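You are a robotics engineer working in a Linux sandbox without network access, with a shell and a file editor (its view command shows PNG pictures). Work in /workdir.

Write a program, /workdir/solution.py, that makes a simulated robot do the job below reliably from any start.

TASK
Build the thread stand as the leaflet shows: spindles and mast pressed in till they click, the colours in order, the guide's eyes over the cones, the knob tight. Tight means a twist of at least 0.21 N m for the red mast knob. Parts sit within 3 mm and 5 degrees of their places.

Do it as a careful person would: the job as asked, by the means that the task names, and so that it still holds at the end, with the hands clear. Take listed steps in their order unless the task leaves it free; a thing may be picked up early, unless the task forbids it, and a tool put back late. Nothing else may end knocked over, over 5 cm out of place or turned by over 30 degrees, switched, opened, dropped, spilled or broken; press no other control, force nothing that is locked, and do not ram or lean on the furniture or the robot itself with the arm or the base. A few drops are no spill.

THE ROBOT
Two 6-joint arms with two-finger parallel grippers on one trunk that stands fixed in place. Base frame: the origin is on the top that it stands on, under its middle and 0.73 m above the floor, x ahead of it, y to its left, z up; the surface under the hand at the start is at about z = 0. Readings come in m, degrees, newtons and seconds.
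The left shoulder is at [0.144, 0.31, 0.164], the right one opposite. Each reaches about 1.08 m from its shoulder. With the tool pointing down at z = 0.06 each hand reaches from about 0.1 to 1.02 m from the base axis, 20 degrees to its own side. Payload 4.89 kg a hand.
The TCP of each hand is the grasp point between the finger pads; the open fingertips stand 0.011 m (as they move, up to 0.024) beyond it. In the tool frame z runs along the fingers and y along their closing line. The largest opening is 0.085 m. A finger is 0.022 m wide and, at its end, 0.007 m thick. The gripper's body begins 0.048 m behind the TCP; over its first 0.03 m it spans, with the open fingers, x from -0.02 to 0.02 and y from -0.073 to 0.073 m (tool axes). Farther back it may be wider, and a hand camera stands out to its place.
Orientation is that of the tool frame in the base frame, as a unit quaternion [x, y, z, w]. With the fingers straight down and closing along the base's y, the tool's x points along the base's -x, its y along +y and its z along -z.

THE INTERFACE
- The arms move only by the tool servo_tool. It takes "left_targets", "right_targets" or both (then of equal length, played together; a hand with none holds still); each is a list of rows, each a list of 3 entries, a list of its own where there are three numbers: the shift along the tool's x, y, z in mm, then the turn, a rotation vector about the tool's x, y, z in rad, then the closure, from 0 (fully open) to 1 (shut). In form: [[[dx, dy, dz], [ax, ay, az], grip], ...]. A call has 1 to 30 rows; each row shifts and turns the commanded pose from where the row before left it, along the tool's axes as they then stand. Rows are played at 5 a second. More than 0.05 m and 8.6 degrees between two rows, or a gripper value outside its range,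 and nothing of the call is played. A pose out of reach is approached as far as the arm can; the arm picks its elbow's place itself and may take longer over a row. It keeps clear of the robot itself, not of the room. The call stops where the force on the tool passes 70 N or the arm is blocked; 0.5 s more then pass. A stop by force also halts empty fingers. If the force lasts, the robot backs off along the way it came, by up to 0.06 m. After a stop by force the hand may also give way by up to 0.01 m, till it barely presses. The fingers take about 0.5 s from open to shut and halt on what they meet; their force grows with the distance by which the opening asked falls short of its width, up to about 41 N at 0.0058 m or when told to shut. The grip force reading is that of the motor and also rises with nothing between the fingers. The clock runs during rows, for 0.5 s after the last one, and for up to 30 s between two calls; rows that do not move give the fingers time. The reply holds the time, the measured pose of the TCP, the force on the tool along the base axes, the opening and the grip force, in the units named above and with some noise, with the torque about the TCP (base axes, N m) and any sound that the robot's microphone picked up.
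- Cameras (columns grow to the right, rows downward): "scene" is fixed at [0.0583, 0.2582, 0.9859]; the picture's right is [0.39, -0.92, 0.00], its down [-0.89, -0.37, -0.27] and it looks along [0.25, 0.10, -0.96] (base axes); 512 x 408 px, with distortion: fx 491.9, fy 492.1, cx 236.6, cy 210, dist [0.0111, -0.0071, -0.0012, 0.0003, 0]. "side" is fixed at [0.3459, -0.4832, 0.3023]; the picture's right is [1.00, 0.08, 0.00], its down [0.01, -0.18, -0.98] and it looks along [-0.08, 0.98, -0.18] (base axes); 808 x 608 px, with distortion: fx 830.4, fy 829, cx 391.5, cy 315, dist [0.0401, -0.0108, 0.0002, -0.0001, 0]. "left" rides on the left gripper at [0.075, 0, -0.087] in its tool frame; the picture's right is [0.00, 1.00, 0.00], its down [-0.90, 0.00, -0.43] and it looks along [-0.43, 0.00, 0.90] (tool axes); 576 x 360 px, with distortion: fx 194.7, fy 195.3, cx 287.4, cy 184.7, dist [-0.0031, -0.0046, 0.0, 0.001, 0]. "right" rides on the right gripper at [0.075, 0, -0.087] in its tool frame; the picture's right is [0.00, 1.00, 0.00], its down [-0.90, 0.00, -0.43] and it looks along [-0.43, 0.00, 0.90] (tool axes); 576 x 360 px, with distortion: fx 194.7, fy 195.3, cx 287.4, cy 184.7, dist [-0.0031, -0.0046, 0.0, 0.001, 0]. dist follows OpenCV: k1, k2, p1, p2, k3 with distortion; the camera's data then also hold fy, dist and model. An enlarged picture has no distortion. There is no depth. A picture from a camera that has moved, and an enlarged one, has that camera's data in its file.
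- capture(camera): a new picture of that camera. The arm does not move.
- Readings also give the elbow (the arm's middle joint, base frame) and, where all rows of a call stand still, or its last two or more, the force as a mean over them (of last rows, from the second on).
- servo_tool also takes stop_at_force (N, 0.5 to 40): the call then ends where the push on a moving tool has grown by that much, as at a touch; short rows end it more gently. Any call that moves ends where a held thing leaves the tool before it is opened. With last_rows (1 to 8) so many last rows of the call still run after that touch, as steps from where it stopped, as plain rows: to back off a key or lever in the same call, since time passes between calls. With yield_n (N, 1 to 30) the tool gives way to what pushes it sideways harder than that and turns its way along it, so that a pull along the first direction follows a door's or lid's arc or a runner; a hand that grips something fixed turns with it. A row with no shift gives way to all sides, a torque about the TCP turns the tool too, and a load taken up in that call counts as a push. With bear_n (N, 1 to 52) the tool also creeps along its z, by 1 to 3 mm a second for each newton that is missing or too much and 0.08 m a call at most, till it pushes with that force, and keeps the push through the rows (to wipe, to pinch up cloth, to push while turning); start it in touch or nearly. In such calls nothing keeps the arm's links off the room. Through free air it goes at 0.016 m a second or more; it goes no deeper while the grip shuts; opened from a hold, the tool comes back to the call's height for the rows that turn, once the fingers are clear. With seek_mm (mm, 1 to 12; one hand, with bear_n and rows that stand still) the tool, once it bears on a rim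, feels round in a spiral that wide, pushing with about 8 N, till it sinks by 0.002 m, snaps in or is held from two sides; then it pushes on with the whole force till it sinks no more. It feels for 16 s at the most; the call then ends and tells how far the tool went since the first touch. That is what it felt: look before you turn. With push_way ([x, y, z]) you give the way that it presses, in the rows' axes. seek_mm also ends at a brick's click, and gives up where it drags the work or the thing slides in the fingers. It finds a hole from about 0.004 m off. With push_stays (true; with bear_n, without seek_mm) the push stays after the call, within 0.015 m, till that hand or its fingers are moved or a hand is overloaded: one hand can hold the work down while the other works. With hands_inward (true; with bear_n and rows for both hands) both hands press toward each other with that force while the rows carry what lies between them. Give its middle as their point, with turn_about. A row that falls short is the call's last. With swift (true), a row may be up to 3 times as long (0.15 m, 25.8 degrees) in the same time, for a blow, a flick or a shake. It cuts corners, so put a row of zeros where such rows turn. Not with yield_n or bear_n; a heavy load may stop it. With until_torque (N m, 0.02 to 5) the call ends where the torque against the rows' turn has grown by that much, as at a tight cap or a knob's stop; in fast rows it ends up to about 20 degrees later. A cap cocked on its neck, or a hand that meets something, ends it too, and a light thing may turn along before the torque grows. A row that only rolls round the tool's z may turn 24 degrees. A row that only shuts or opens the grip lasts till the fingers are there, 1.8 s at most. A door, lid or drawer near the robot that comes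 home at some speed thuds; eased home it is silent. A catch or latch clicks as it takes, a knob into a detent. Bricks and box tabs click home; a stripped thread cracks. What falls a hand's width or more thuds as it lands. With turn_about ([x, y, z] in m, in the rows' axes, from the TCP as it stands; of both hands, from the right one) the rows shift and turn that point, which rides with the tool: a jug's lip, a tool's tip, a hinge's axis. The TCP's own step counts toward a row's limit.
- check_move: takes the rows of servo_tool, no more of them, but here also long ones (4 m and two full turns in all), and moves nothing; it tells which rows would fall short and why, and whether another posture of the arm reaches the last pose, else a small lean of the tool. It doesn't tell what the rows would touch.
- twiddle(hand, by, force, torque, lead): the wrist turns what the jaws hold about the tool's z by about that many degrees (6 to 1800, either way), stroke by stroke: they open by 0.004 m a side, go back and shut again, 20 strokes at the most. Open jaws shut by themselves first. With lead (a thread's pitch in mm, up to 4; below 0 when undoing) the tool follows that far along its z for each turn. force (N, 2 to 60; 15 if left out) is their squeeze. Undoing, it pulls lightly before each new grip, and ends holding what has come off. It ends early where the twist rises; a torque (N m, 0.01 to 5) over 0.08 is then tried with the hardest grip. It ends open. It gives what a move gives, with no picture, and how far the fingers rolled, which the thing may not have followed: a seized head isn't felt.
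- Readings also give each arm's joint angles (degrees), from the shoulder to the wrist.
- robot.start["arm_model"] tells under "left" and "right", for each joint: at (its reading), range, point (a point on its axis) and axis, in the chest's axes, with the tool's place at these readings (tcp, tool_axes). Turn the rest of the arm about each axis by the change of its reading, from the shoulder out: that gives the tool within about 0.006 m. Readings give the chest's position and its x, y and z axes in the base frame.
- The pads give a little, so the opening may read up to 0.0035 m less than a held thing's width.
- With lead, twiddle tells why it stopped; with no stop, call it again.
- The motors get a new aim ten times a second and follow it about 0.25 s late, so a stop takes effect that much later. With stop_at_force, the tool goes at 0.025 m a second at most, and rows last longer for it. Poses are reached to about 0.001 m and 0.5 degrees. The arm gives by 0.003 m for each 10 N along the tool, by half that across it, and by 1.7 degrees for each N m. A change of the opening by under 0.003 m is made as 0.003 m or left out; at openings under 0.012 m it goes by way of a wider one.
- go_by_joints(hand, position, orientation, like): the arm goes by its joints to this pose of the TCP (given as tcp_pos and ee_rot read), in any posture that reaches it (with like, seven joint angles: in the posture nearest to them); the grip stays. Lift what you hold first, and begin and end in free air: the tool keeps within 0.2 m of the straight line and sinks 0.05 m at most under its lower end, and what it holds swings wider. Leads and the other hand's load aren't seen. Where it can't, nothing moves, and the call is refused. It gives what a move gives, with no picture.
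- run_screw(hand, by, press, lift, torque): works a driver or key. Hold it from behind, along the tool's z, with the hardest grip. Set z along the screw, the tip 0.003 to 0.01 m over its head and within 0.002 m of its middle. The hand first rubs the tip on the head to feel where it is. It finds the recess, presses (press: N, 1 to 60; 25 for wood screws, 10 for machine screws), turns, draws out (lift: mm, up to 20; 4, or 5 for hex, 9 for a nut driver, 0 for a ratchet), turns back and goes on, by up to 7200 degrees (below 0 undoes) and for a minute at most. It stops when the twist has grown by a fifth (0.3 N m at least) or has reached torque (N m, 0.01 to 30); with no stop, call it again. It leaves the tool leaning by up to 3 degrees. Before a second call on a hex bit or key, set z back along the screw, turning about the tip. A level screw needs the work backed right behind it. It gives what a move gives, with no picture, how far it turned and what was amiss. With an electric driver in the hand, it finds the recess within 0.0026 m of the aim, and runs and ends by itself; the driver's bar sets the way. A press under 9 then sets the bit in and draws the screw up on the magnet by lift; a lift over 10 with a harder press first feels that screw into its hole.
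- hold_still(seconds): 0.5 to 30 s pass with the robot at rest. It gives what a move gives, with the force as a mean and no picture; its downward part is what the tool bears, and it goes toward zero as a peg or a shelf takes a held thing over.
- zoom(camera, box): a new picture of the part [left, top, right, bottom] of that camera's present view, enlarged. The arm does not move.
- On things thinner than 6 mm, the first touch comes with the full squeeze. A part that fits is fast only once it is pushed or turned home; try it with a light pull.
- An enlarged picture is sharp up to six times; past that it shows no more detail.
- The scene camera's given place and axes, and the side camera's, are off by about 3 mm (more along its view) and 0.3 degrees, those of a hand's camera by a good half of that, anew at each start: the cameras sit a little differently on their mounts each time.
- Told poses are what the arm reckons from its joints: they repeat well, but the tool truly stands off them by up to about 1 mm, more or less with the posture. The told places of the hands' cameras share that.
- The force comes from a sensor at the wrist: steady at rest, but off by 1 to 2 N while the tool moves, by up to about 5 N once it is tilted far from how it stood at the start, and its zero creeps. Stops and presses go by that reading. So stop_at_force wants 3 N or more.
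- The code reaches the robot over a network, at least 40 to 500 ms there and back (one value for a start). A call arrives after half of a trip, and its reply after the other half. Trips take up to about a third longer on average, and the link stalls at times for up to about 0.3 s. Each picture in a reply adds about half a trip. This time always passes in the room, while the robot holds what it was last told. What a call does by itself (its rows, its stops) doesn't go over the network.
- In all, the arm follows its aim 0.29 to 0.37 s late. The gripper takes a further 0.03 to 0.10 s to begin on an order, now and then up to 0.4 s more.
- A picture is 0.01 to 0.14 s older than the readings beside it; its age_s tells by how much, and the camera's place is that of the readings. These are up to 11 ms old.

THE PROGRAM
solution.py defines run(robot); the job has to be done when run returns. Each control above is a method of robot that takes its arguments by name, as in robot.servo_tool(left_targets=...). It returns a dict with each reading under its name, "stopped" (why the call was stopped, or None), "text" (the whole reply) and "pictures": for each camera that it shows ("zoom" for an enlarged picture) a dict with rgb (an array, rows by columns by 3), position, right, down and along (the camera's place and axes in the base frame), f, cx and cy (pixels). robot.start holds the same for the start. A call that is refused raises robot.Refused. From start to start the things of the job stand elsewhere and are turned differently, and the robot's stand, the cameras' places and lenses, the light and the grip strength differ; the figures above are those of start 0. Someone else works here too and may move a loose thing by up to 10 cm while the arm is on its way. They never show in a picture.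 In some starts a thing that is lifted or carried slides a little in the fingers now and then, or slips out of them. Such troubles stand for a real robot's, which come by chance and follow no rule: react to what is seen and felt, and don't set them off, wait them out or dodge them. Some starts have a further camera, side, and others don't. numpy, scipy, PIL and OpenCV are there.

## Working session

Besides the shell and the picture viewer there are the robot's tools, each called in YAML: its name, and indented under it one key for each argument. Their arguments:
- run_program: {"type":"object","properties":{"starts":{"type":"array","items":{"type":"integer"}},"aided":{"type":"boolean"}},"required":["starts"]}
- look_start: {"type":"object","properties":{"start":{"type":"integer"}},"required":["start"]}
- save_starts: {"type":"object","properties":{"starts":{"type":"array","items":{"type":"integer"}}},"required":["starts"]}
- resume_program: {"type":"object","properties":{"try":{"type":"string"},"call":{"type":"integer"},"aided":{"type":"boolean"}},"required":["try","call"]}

Start 0 reads:
t: 0.0
left_tcp_pos: [0.3275, 0.4549, 0.3173]
left_ee_rot: [0.001, 1.0, 0.0, 0.001]
left_ft_force: [0.0, 0.0, 0.0]
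left_wrist_torque: [0.0, 0.0, 0.0]
left_width: 0.0852
left_grasp_force: 0.1
left_joint angles: [-37.3, -36.8, 0.0, 118.7, 82.0, 89.9, -37.4]
left_elbow: [-0.138, 0.2602, 0.504]
right_tcp_pos: [0.4662, 0.0874, 0.2518]
right_ee_rot: [0.0, 1.0, 0.0, 0.0]
right_ft_force: [0.0, 0.0, 0.0]
right_wrist_torque: [0.0, 0.0, 0.0]
right_width: 0.0852
right_grasp_force: 0.1
right_joint angles: [39.4, 20.6, 0.0, 79.4, 100.0, 90.0, 39.4]
right_elbow: [0.171, -0.319, 0.5621]
chest position: [-0.0001, 0.0001, 0.164]
chest axes: [[1.0, 0.0, 0.0], [0.0, 1.0, 0.0], [0.0, 0.0, 1.0]]
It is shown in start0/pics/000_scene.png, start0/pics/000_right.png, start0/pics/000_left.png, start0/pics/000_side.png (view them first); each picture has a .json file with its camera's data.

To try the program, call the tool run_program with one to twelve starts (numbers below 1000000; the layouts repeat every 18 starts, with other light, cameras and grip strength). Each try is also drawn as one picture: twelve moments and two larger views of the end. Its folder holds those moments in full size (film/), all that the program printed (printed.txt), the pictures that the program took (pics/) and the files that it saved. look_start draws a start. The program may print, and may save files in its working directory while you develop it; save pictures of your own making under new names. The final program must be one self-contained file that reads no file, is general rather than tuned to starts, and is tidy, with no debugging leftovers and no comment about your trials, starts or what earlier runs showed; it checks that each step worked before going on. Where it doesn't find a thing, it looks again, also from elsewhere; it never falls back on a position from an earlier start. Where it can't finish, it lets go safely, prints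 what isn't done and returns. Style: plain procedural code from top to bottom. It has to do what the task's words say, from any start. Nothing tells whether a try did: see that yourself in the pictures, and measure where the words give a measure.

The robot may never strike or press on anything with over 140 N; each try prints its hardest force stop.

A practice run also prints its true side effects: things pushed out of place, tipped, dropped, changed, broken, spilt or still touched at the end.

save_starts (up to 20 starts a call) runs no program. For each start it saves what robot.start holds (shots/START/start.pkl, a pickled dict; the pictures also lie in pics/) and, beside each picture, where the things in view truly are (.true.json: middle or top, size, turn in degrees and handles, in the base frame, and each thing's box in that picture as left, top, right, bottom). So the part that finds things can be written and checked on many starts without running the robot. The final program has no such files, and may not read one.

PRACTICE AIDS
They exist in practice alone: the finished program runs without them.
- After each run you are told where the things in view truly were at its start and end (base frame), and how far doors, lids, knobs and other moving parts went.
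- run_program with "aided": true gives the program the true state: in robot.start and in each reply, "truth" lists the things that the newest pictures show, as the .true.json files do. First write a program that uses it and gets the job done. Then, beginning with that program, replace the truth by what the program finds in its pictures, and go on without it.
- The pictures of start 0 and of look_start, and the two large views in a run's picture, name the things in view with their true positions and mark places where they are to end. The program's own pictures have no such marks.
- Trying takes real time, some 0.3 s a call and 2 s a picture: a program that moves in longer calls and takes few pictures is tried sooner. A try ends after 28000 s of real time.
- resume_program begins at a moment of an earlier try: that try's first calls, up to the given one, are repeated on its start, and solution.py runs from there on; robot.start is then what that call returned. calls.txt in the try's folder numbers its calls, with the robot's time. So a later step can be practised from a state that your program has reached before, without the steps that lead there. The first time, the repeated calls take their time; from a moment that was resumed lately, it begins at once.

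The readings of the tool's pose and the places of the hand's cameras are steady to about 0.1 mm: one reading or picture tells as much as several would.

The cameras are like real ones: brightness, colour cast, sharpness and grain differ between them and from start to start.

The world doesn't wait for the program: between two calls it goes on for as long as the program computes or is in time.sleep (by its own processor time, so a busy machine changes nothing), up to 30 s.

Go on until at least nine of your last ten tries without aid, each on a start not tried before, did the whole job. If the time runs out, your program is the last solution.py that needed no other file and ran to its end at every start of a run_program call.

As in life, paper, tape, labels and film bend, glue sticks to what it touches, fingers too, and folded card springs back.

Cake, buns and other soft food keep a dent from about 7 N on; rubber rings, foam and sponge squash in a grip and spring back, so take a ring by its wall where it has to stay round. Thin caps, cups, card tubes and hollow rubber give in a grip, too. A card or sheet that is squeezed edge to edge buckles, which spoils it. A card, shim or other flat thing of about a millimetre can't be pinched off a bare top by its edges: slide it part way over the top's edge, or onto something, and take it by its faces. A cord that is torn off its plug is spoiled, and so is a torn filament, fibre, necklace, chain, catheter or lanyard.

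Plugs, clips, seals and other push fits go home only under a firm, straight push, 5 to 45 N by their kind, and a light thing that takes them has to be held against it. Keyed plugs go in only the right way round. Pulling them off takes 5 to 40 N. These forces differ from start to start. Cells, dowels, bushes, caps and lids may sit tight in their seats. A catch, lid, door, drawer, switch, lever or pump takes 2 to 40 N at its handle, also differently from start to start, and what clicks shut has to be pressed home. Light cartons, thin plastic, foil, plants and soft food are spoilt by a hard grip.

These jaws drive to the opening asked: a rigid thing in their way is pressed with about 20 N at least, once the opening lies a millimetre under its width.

```bash
cd /workdir; ls -laR . | head -50; cat start0/pics/*.json; nproc; free -g; python3 -c "import cv2, scipy, numpy; print(cv2.__version__, scipy.__version__, numpy.__version__)"
```

```text
.:
total 16
drwxr-xr-x  4 agent agent 4096 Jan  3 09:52 .
drwxr-xr-x 22 root  root  4096 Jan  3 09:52 ..
drwxr-xr-x  2 agent agent 4096 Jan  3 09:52 pics
drwxr-xr-x  3 agent agent 4096 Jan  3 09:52 start0

./pics:
total 8
drwxr-xr-x 2 agent agent 4096 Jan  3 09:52 .
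drwxr-xr-x 4 agent agent 4096 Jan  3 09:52 ..

./start0:
total 12
drwxr-xr-x 3 agent agent 4096 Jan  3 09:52 .
drwxr-xr-x 4 agent agent 4096 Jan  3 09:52 ..
drwxr-xr-x 2 agent agent 4096 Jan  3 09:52 pics

./start0/pics:
total 1552
drwxr-xr-x 2 agent agent   4096 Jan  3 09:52 .
drwxr-xr-x 3 agent agent   4096 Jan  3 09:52 ..
-rw-r--r-- 1 agent agent    272 Jan  1  1970 000_left.json
-rw-r--r-- 1 agent agent 345487 Jan  1  1970 000_left.png
-rw-r--r-- 1 agent agent    268 Jan  1  1970 000_right.json
-rw-r--r-- 1 agent agent 309123 Jan  1  1970 000_right.png
-rw-r--r-- 1 agent agent    277 Jan  1  1970 000_scene.json
-rw-r--r-- 1 agent agent 310916 Jan  1  1970 000_scene.png
-rw-r--r-- 1 agent agent    276 Jan  1  1970 000_side.json
-rw-r--r-- 1 agent agent 592986 Jan  1  1970 000_side.png
{"position": [0.2511, 0.4534, 0.4044], "right": [0.0031, 1.0, -0.0021], "down": [0.9019, -0.0019, 0.4319], "along": [0.4319, -0.0032, -0.9019], "f": 194.7, "cx": 287.4, "cy": 184.7, "fy": 195.3, "dist": [-0.0031, -0.0046, 0.0, 0.001, 0], "model": "radial", "age_s": 0.036}{"position": [0.3911, 0.0878, 0.3394], "right": [0.0016, 1.0, -0.0012], "down": [0.9029, -0.0009, 0.43], "along": [0.43, -0.0019, -0.9029], "f": 194.7, "cx": 287.4, "cy": 184.7, "fy": 195.3, "dist": [-0.0031, -0.0046, 0.0, 0.001, 0], "model": "radial", "age_s": 0.035}{"position": [0.0583, 0.2582, 0.9859], "right": [0.3873, -0.9219, 0.0], "down": [-0.8883, -0.3732, -0.2675], "along": [0.2466, 0.1036, -0.9636], "f": 491.9, "cx": 236.6, "cy": 210.0, "fy": 492.1, "dist": [0.0111, -0.0071, -0.0012, 0.0003, 0], "model": "radial", "age_s": 0.042}{"position": [0.3459, -0.4832, 0.3023], "right": [0.9969, 0.0785, 0.0], "down": [0.0142, -0.1801, -0.9835], "along": [-0.0772, 0.9805, -0.1807], "f": 830.4, "cx": 391.5, "cy": 315.0, "fy":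 829.0, "dist": [0.0401, -0.0108, 0.0002, -0.0001, 0], "model": "radial", "age_s": 0.04}2
               total        used        free      shared  buff/cache   available
Mem:               3           0           3           0           0           3
Swap:              0           0           0
4.12.0 1.16.1 2.3.5
```

View /workdir/start0/pics/000_scene.png

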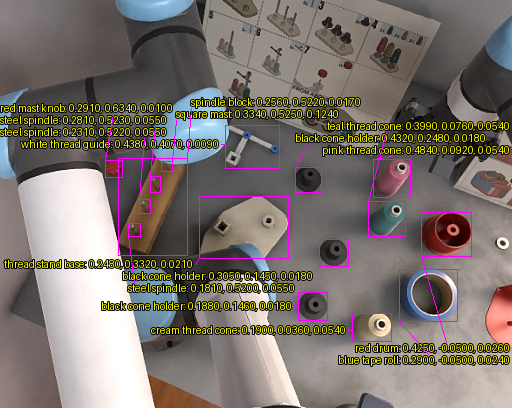

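View /workdir/start0/pics/000_right.png

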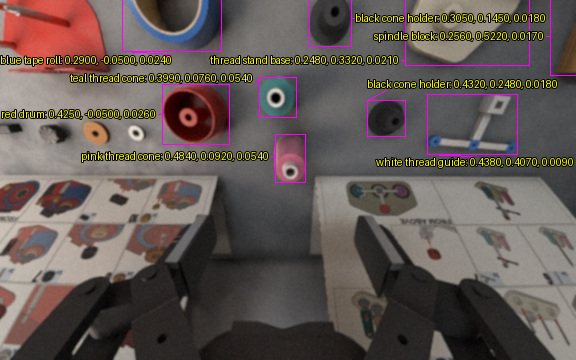

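View /workdir/start0/pics/000_left.png

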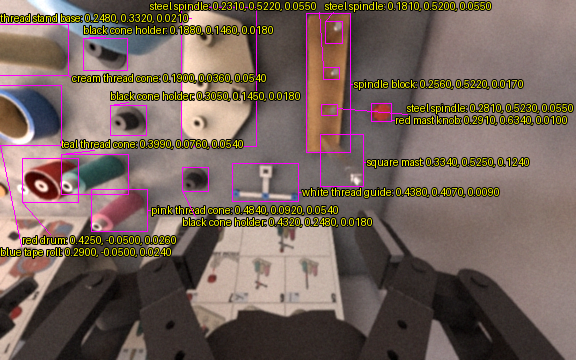

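View /workdir/start0/pics/000_side.png

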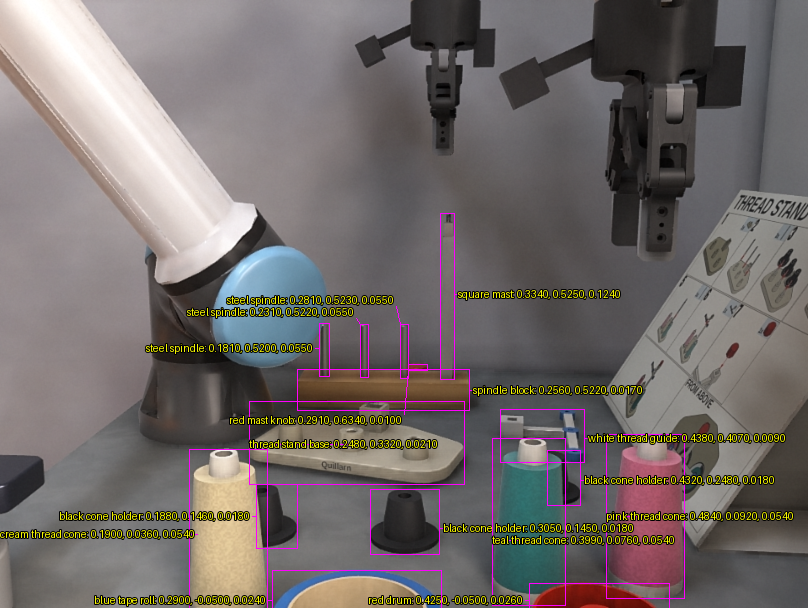

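save_starts:
  starts: [0,1,2,3,4,5,6,7,8,9,10,11,12,13,14,15,16,17]

```text
shots/0: start.pkl, pics/000_scene.true.json, pics/000_right.true.json, pics/000_left.true.json, pics/000_side.true.json
shots/1: start.pkl, pics/000_scene.true.json, pics/000_right.true.json, pics/000_left.true.json, pics/000_side.true.json
shots/2: start.pkl, pics/000_scene.true.json, pics/000_right.true.json, pics/000_left.true.json, pics/000_side.true.json
shots/3: start.pkl, pics/000_scene.true.json, pics/000_right.true.json, pics/000_left.true.json, pics/000_side.true.json
shots/4: start.pkl, pics/000_scene.true.json, pics/000_right.true.json, pics/000_left.true.json, pics/000_side.true.json
shots/5: start.pkl, pics/000_scene.true.json, pics/000_right.true.json, pics/000_left.true.json, pics/000_side.true.json
shots/6: start.pkl, pics/000_scene.true.json, pics/000_right.true.json, pics/000_left.true.json, pics/000_side.true.json
shots/7: start.pkl, pics/000_scene.true.json, pics/000_right.true.json, pics/000_left.true.json, pics/000_side.true.json
shots/8: start.pkl, pics/000_scene.true.json, pics/000_right.true.json, pics/000_left.true.json, pics/000_side.true.json
shots/9: start.pkl, pics/000_scene.true.json, pics/000_right.true.json, pics/000_left.true.json, pics/000_side.true.json
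shots/10: start.pkl, pics/000_scene.true.json, pics/000_right.true.json, pics/000_left.true.json, pics/000_side.true.json
shots/11: start.pkl, pics/000_scene.true.json, pics/000_right.true.json, pics/000_left.true.json, pics/000_side.true.json
shots/12: start.pkl, pics/000_scene.true.json, pics/000_right.true.json, pics/000_left.true.json, pics/000_side.true.json
shots/13: start.pkl, pics/000_scene.true.json, pics/000_right.true.json, pics/000_left.true.json, pics/000_side.true.json
shots/14: start.pkl, pics/000_scene.true.json, pics/000_right.true.json, pics/000_left.true.json, pics/000_side.true.json
shots/15: start.pkl, pics/000_scene.true.json, pics/000_right.true.json, pics/000_left.true.json, pics/000_side.true.json
shots/16: start.pkl, pics/000_scene.true.json, pics/000_right.true.json, pics/000_left.true.json, pics/000_side.true.json
shots/17: start.pkl, pics/000_scene.true.json, pics/000_right.true.json, pics/000_left.true.json, pics/000_side.true.json
```

look_start:
  start: 1

```text
t: 0.0
left_tcp_pos: [0.3249, 0.3468, 0.2738]
left_ee_rot: [-0.001, 1.0, 0.001, 0.002]
left_ft_force: [0.0, 0.0, 0.0]
left_wrist_torque: [0.0, 0.0, 0.0]
left_width: 0.0853
left_grasp_force: 0.1
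left_joint angles: [-13.7, -36.4, 0.0, 125.0, 88.8, 90.0, -13.5]
left_elbow: [-0.1841, 0.3532, 0.5061]
right_tcp_pos: [0.4732, 0.0337, 0.2875]
right_ee_rot: [0.001, 1.0, 0.0, 0.001]
right_ft_force: [0.0, 0.0, 0.0]
right_wrist_torque: [0.0, 0.0, 0.0]
right_width: 0.0853
right_grasp_force: 0.0
right_joint angles: [35.1, 14.9, 0.0, 81.8, 96.8, 90.1, 35.1]
right_elbow: [0.1451, -0.3521, 0.5751]
chest position: [0.0, 0.0001, 0.1639]
chest axes: [[1.0, -0.0002, 0.0], [0.0002, 1.0, 0.0], [0.0, 0.0, 1.0]]
pictures: runs/002_start1/pics/000_scene.png, runs/002_start1/pics/000_right.png, runs/002_start1/pics/000_left.png, runs/002_start1/pics/000_side.png
```

```bash
cd /workdir; ls shots/0 shots/0/pics; cat shots/0/pics/000_scene.true.json; echo; cat shots/0/pics/000_side.true.json; python3 -c "
import pickle
d=pickle.load(open('shots/0/start.pkl','rb'))
for k,v in d.items():
    if k=='pictures':
        for c,p in v.items(): print(c,{a:(b.shape if a=='rgb' else b) for a,b in p.items()})
    else: print(k,v)
"
```

```text
shots/0:
pics
start.pkl

shots/0/pics:
000_left.json
000_left.png
000_left.true.json
000_right.json
000_right.png
000_right.true.json
000_scene.json
000_scene.png
000_scene.true.json
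000_side.json
000_side.png
000_side.true.json
{"time_s": 0.0, "things": [{"name": "thread stand base", "centre": [0.248, 0.332, 0.021], "size": [0.21, 0.125, 0.042], "yaw": -16.0, "tilt": 0, "foot_top_z": [0.0, 0.042], "box": [199, 196, 288, 258]}, {"name": "black cone holder", "centre": [0.188, 0.146, 0.018], "size": [0.056, 0.056, 0.036], "yaw": 24.0, "tilt": 0, "foot_top_z": [0.0, 0.036], "box": [298, 292, 327, 320]}, {"name": "pink thread cone", "centre": [0.484, 0.092, 0.054], "size": [0.052, 0.052, 0.108], "yaw": 87.0, "tilt": 0, "foot_top_z": [0.0, 0.108], "box": [373, 159, 410, 197]}, {"name": "black cone holder", "centre": [0.305, 0.145, 0.018], "size": [0.056, 0.056, 0.036], "yaw": -95.0, "tilt": 0, "foot_top_z": [0.0, 0.036], "box": [319, 239, 348, 266]}, {"name": "cream thread cone", "centre": [0.19, 0.036, 0.054], "size": [0.052, 0.052, 0.108], "yaw": 170.0, "tilt": 0, "foot_top_z": [0.0, 0.108], "box": [352, 313, 391, 341]}, {"name": "black cone holder", "centre": [0.432, 0.248, 0.018], "size": [0.056, 0.056, 0.036], "yaw": -164.0, "tilt": 0, "foot_top_z": [0.0, 0.036], "box": [295, 167, 321, 192]}, {"name": "teal thread cone", "centre": [0.399, 0.076, 0.054], "size": [0.052, 0.052, 0.108], "yaw": 32.0, "tilt": 0, "foot_top_z": [0.0, 0.108], "box": [368, 201, 405, 236]}, {"name": "white thread guide", "centre": [0.438, 0.407, 0.009], "size": [0.154, 0.085, 0.018], "yaw": 86.0, "tilt": 0, "foot_top_z": [0.0, 0.018], "box": [225, 125, 279, 168]}, {"name": "steel spindle", "centre": [0.181, 0.52, 0.055], "size": [0.01, 0.01, 0.09], "yaw": -88.0, "tilt": 0, "foot_top_z": [0.01, 0.1], "box": [128, 223, 140, 236]}, {"name": "steel spindle", "centre": [0.231, 0.522, 0.055], "size": [0.01, 0.01, 0.09], "yaw": -88.0, "tilt": 0, "foot_top_z": [0.01, 0.1], "box": [139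, 199, 150, 213]}, {"name": "steel spindle", "centre": [0.281, 0.523, 0.055], "size": [0.01, 0.01, 0.09], "yaw": -88.0, "tilt": 0, "foot_top_z": [0.01, 0.1], "box": [150, 176, 160, 192]}, {"name": "square mast", "centre": [0.334, 0.525, 0.124], "size": [0.014, 0.014, 0.228], "yaw": -88.0, "tilt": 0, "foot_top_z": [0.01, 0.238], "box": [161, 161, 172, 171]}, {"name": "red mast knob", "centre": [0.291, 0.634, 0.01], "size": [0.031, 0.031, 0.02], "yaw": -128.0, "tilt": 0, "foot_top_z": [0.0, 0.02], "box": [105, 160, 122, 177]}, {"name": "red drum", "centre": [0.425, -0.05, 0.026], "size": [0.086, 0.086, 0.052], "yaw": -90.0, "tilt": 0, "foot_top_z": [0.0, 0.052], "box": [421, 212, 471, 256]}, {"name": "spindle block", "centre": [0.256, 0.522, 0.017], "size": [0.06, 0.21, 0.034], "yaw": -88.0, "tilt": 0, "foot_top_z": [0.0, 0.034], "box": [118, 158, 187, 255]}, {"name": "blue tape roll", "centre": [0.29, -0.05, 0.024], "size": [0.096, 0.096, 0.048], "yaw": -90.0, "tilt": 0, "foot_top_z": [0.0, 0.048], "box": [399, 269, 457, 321]}]}
{"time_s": 0.0, "things": [{"name": "thread stand base", "centre": [0.248, 0.332, 0.021], "size": [0.21, 0.125, 0.042], "yaw": -16.0, "tilt": 0, "foot_top_z": [0.0, 0.042], "box": [249, 401, 464, 484]}, {"name": "black cone holder", "centre": [0.188, 0.146, 0.018], "size": [0.056, 0.056, 0.036], "yaw": 24.0, "tilt": 0, "foot_top_z": [0.0, 0.036], "box": [256, 484, 297, 548]}, {"name": "pink thread cone", "centre": [0.484, 0.092, 0.054], "size": [0.052, 0.052, 0.108], "yaw": 87.0, "tilt": 0, "foot_top_z": [0.0, 0.108], "box": [606, 434, 684, 598]}, {"name": "black cone holder", "centre": [0.305, 0.145, 0.018], "size": [0.056, 0.056, 0.036], "yaw": -95.0, "tilt": 0, "foot_top_z": [0.0, 0.036], "box": [370, 489, 439, 554]}, {"name": "cream thread cone",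 "centre": [0.19, 0.036, 0.054], "size": [0.052, 0.052, 0.108], "yaw": 170.0, "tilt": 0, "foot_top_z": [0.0, 0.108], "box": [189, 449, 267, 624]}, {"name": "black cone holder", "centre": [0.432, 0.248, 0.018], "size": [0.056, 0.056, 0.036], "yaw": -164.0, "tilt": 0, "foot_top_z": [0.0, 0.036], "box": [547, 450, 580, 505]}, {"name": "teal thread cone", "centre": [0.399, 0.076, 0.054], "size": [0.052, 0.052, 0.108], "yaw": 32.0, "tilt": 0, "foot_top_z": [0.0, 0.108], "box": [492, 438, 565, 605]}, {"name": "white thread guide", "centre": [0.438, 0.407, 0.009], "size": [0.154, 0.085, 0.018], "yaw": 86.0, "tilt": 0, "foot_top_z": [0.0, 0.018], "box": [500, 409, 584, 462]}, {"name": "steel spindle", "centre": [0.181, 0.52, 0.055], "size": [0.01, 0.01, 0.09], "yaw": -88.0, "tilt": 0, "foot_top_z": [0.01, 0.1], "box": [319, 323, 329, 376]}, {"name": "steel spindle", "centre": [0.231, 0.522, 0.055], "size": [0.01, 0.01, 0.09], "yaw": -88.0, "tilt": 0, "foot_top_z": [0.01, 0.1], "box": [360, 324, 368, 377]}, {"name": "steel spindle", "centre": [0.281, 0.523, 0.055], "size": [0.01, 0.01, 0.09], "yaw": -88.0, "tilt": 0, "foot_top_z": [0.01, 0.1], "box": [400, 324, 408, 378]}, {"name": "square mast", "centre": [0.334, 0.525, 0.124], "size": [0.014, 0.014, 0.228], "yaw": -88.0, "tilt": 0, "foot_top_z": [0.01, 0.238], "box": [440, 213, 454, 379]}, {"name": "red mast knob", "centre": [0.291, 0.634, 0.01], "size": [0.031, 0.031, 0.02], "yaw": -128.0, "tilt": 0, "foot_top_z": [0.0, 0.02], "box": [408, 364, 427, 370]}, {"name": "red drum", "centre": [0.425, -0.05, 0.026], "size": [0.086, 0.086, 0.052], "yaw": -90.0, "tilt": 0, "foot_top_z": [0.0, 0.052], "box": [529, 583, 669, 632]}, {"name": "spindle block", "centre": [0.256, 0.522, 0.017], "size": [0.06, 0.21, 0.034], "yaw": -88.0, "tilt":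 0, "foot_top_z": [0.0, 0.034], "box": [297, 369, 469, 410]}, {"name": "blue tape roll", "centre": [0.29, -0.05, 0.024], "size": [0.096, 0.096, 0.048], "yaw": -90.0, "tilt": 0, "foot_top_z": [0.0, 0.048], "box": [272, 570, 441, 631]}]}stopped None
text t: 0.0
left_tcp_pos: [0.3275, 0.4549, 0.3173]
left_ee_rot: [0.001, 1.0, 0.0, 0.001]
left_ft_force: [0.0, 0.0, 0.0]
left_wrist_torque: [0.0, 0.0, 0.0]
left_width: 0.0852
left_grasp_force: 0.1
left_joint angles: [-37.3, -36.8, 0.0, 118.7, 82.0, 89.9, -37.4]
left_elbow: [-0.138, 0.2602, 0.504]
right_tcp_pos: [0.4662, 0.0874, 0.2518]
right_ee_rot: [0.0, 1.0, 0.0, 0.0]
right_ft_force: [0.0, 0.0, 0.0]
right_wrist_torque: [0.0, 0.0, 0.0]
right_width: 0.0852
right_grasp_force: 0.1
right_joint angles: [39.4, 20.6, 0.0, 79.4, 100.0, 90.0, 39.4]
right_elbow: [0.171, -0.319, 0.5621]
chest position: [-0.0001, 0.0001, 0.164]
chest axes: [[1.0, 0.0, 0.0], [0.0, 1.0, 0.0], [0.0, 0.0, 1.0]]
t 0.0
left_tcp_pos [0.3275, 0.4549, 0.3173]
left_ee_rot [0.001, 1.0, 0.0, 0.001]
left_ft_force [0.0, 0.0, 0.0]
left_wrist_torque [0.0, 0.0, 0.0]
left_width 0.0852
left_grasp_force 0.1
left_joint angles [-37.3, -36.8, 0.0, 118.7, 82.0, 89.9, -37.4]
left_elbow [-0.138, 0.2602, 0.504]
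right_tcp_pos [0.4662, 0.0874, 0.2518]
right_ee_rot [0.0, 1.0, 0.0, 0.0]
right_ft_force [0.0, 0.0, 0.0]
right_wrist_torque [0.0, 0.0, 0.0]
right_width 0.0852
right_grasp_force 0.1
right_joint angles [39.4, 20.6, 0.0, 79.4, 100.0, 90.0, 39.4]
right_elbow [0.171, -0.319, 0.5621]
chest position [-0.0001, 0.0001, 0.164]
chest axes [[1.0, 0.0, 0.0], [0.0, 1.0, 0.0], [0.0, 0.0, 1.0]]
scene {'position': array([0.0583, 0.2582, 0.9859]), 'right': array([ 0.3873, -0.9219,  0.    ]), 'down': array([-0.8883, -0.3732, -0.2675]), 'along': array([ 0.2466,  0.1036, -0.9636]), 'f': 491.9, 'cx': 236.6, 'cy': 210.0, 'fy': 492.1, 'dist': array([ 0.0111, -0.0071, -0.0012,  0.0003,  0.    ]), 'model': 'radial', 'age_s': 0.042, 'rgb': (408, 512, 3)}
right {'position': array([0.3911, 0.0878, 0.3394]), 'right': array([ 0.0016,  1.    , -0.0012]), 'down': array([ 9.029e-01, -9.000e-04,  4.300e-01]), 'along': array([ 0.43  , -0.0019, -0.9029]), 'f': 194.7, 'cx': 287.4, 'cy': 184.7, 'fy': 195.3, 'dist': array([-0.0031, -0.0046,  0.    ,  0.001 ,  0.    ]), 'model': 'radial', 'age_s': 0.035, 'rgb': (360, 576, 3)}
left {'position': array([0.2511, 0.4534, 0.4044]), 'right': array([ 0.0031,  1.    , -0.0021]), 'down': array([ 0.9019, -0.0019,  0.4319]), 'along': array([ 0.4319, -0.0032, -0.9019]), 'f': 194.7, 'cx': 287.4, 'cy': 184.7, 'fy': 195.3, 'dist': array([-0.0031, -0.0046,  0.    ,  0.001 ,  0.    ]), 'model': 'radial', 'age_s': 0.036, 'rgb': (360, 576, 3)}
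side {'position': array([ 0.3459, -0.4832,  0.3023]), 'right': array([0.9969, 0.0785, 0.    ]), 'down': array([ 0.0142, -0.1801, -0.9835]), 'along': array([-0.0772,  0.9805, -0.1807]), 'f': 830.4, 'cx': 391.5, 'cy': 315.0, 'fy': 829.0, 'dist': array([ 0.0401, -0.0108,  0.0002, -0.0001,  0.    ]), 'model': 'radial', 'age_s': 0.04, 'rgb': (608, 808, 3)}
arm_model {'left': {'at': [-37.3, -36.79, 0.0, 118.74, 82.05, 89.9, -37.37], 'range': [[-170.0, 170.0], [-95.0, 112.0], [0.0, 0.0], [2.0, 164.0], [-66.0, 273.0], [-170.0, 170.0], [-175.0, 175.0]], 'point': [[0.06, 0.42, 0.0], [0.1436, 0.3102, 0.0], [0.1436, 0.3102, 0.0], [-0.1382, 0.2602, 0.3404], [0.1705, 0.4954, 0.3953], [0.2475, 0.3944, 0.3953], [0.3273, 0.455, 0.2954]], 'axis': [[0.0, 0.0, -1.0], [-0.606, 0.7955, 0.0], [0.0, 0.0, 0.0], [-0.606, 0.7955, 0.0], [0.606, -0.7955, 0.0], [0.7955, 0.606, 0.0016], [-0.0023, 0.0004, 1.0]], 'slides': [False, False, False, False, False, False, False], 'tcp': [0.3276, 0.4549, 0.1534], 'tool_axes': [[-1.0, 0.0013, -0.0023], [0.0013, 1.0, -0.0004], [0.0023, -0.0004, -1.0]]}, 'right': {'at': [39.43, 20.63, 0.0, 79.36, 100.01, 90.01, 39.41], 'range': [[-170.0, 170.0], [-95.0, 112.0], [0.0, 0.0], [2.0, 164.0], [-66.0, 273.0], [-170.0, 170.0], [-175.0, 175.0]], 'point': [[0.06, -0.42, 0.0], [-0.0276, -0.3134, 0.0], [-0.0276, -0.3134, 0.0], [0.1712, -0.3195, 0.3978], [0.4694, -0.0743, 0.3297], [0.3888, 0.0238, 0.3297], [0.466, 0.0873, 0.2298]], 'axis': [[0.0, 0.0, 1.0], [-0.6351, 0.7724, 0.0], [0.0, 0.0, 0.0], [-0.6351, 0.7724, 0.0], [0.6351, -0.7724, 0.0], [-0.7724, -0.6351, -0.0003], [0.0003, 0.0001, -1.0]], 'slides': [False, False, False, False, False, False, False], 'tcp': [0.4661, 0.0873, 0.0877], 'tool_axes': [[-1.0, -0.0004, -0.0003], [-0.0004, 1.0, 0.0001], [0.0003, 0.0001, -1.0]]}}
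```

```bash
cd /workdir; mkdir -p v; python3 -c "
from PIL import Image
import numpy as np
ims=[Image.open(f'shots/{i}/pics/000_scene.png') for i in range(18)]
for k in range(2):
    W=Image.new('RGB',(512*3,408*3))
    for j in range(9): W.paste(ims[k*9+j],((j%3)*512,(j//3)*408))
    W.save(f'v/scenes{k}.png')
"
```

```text
(no output)
```

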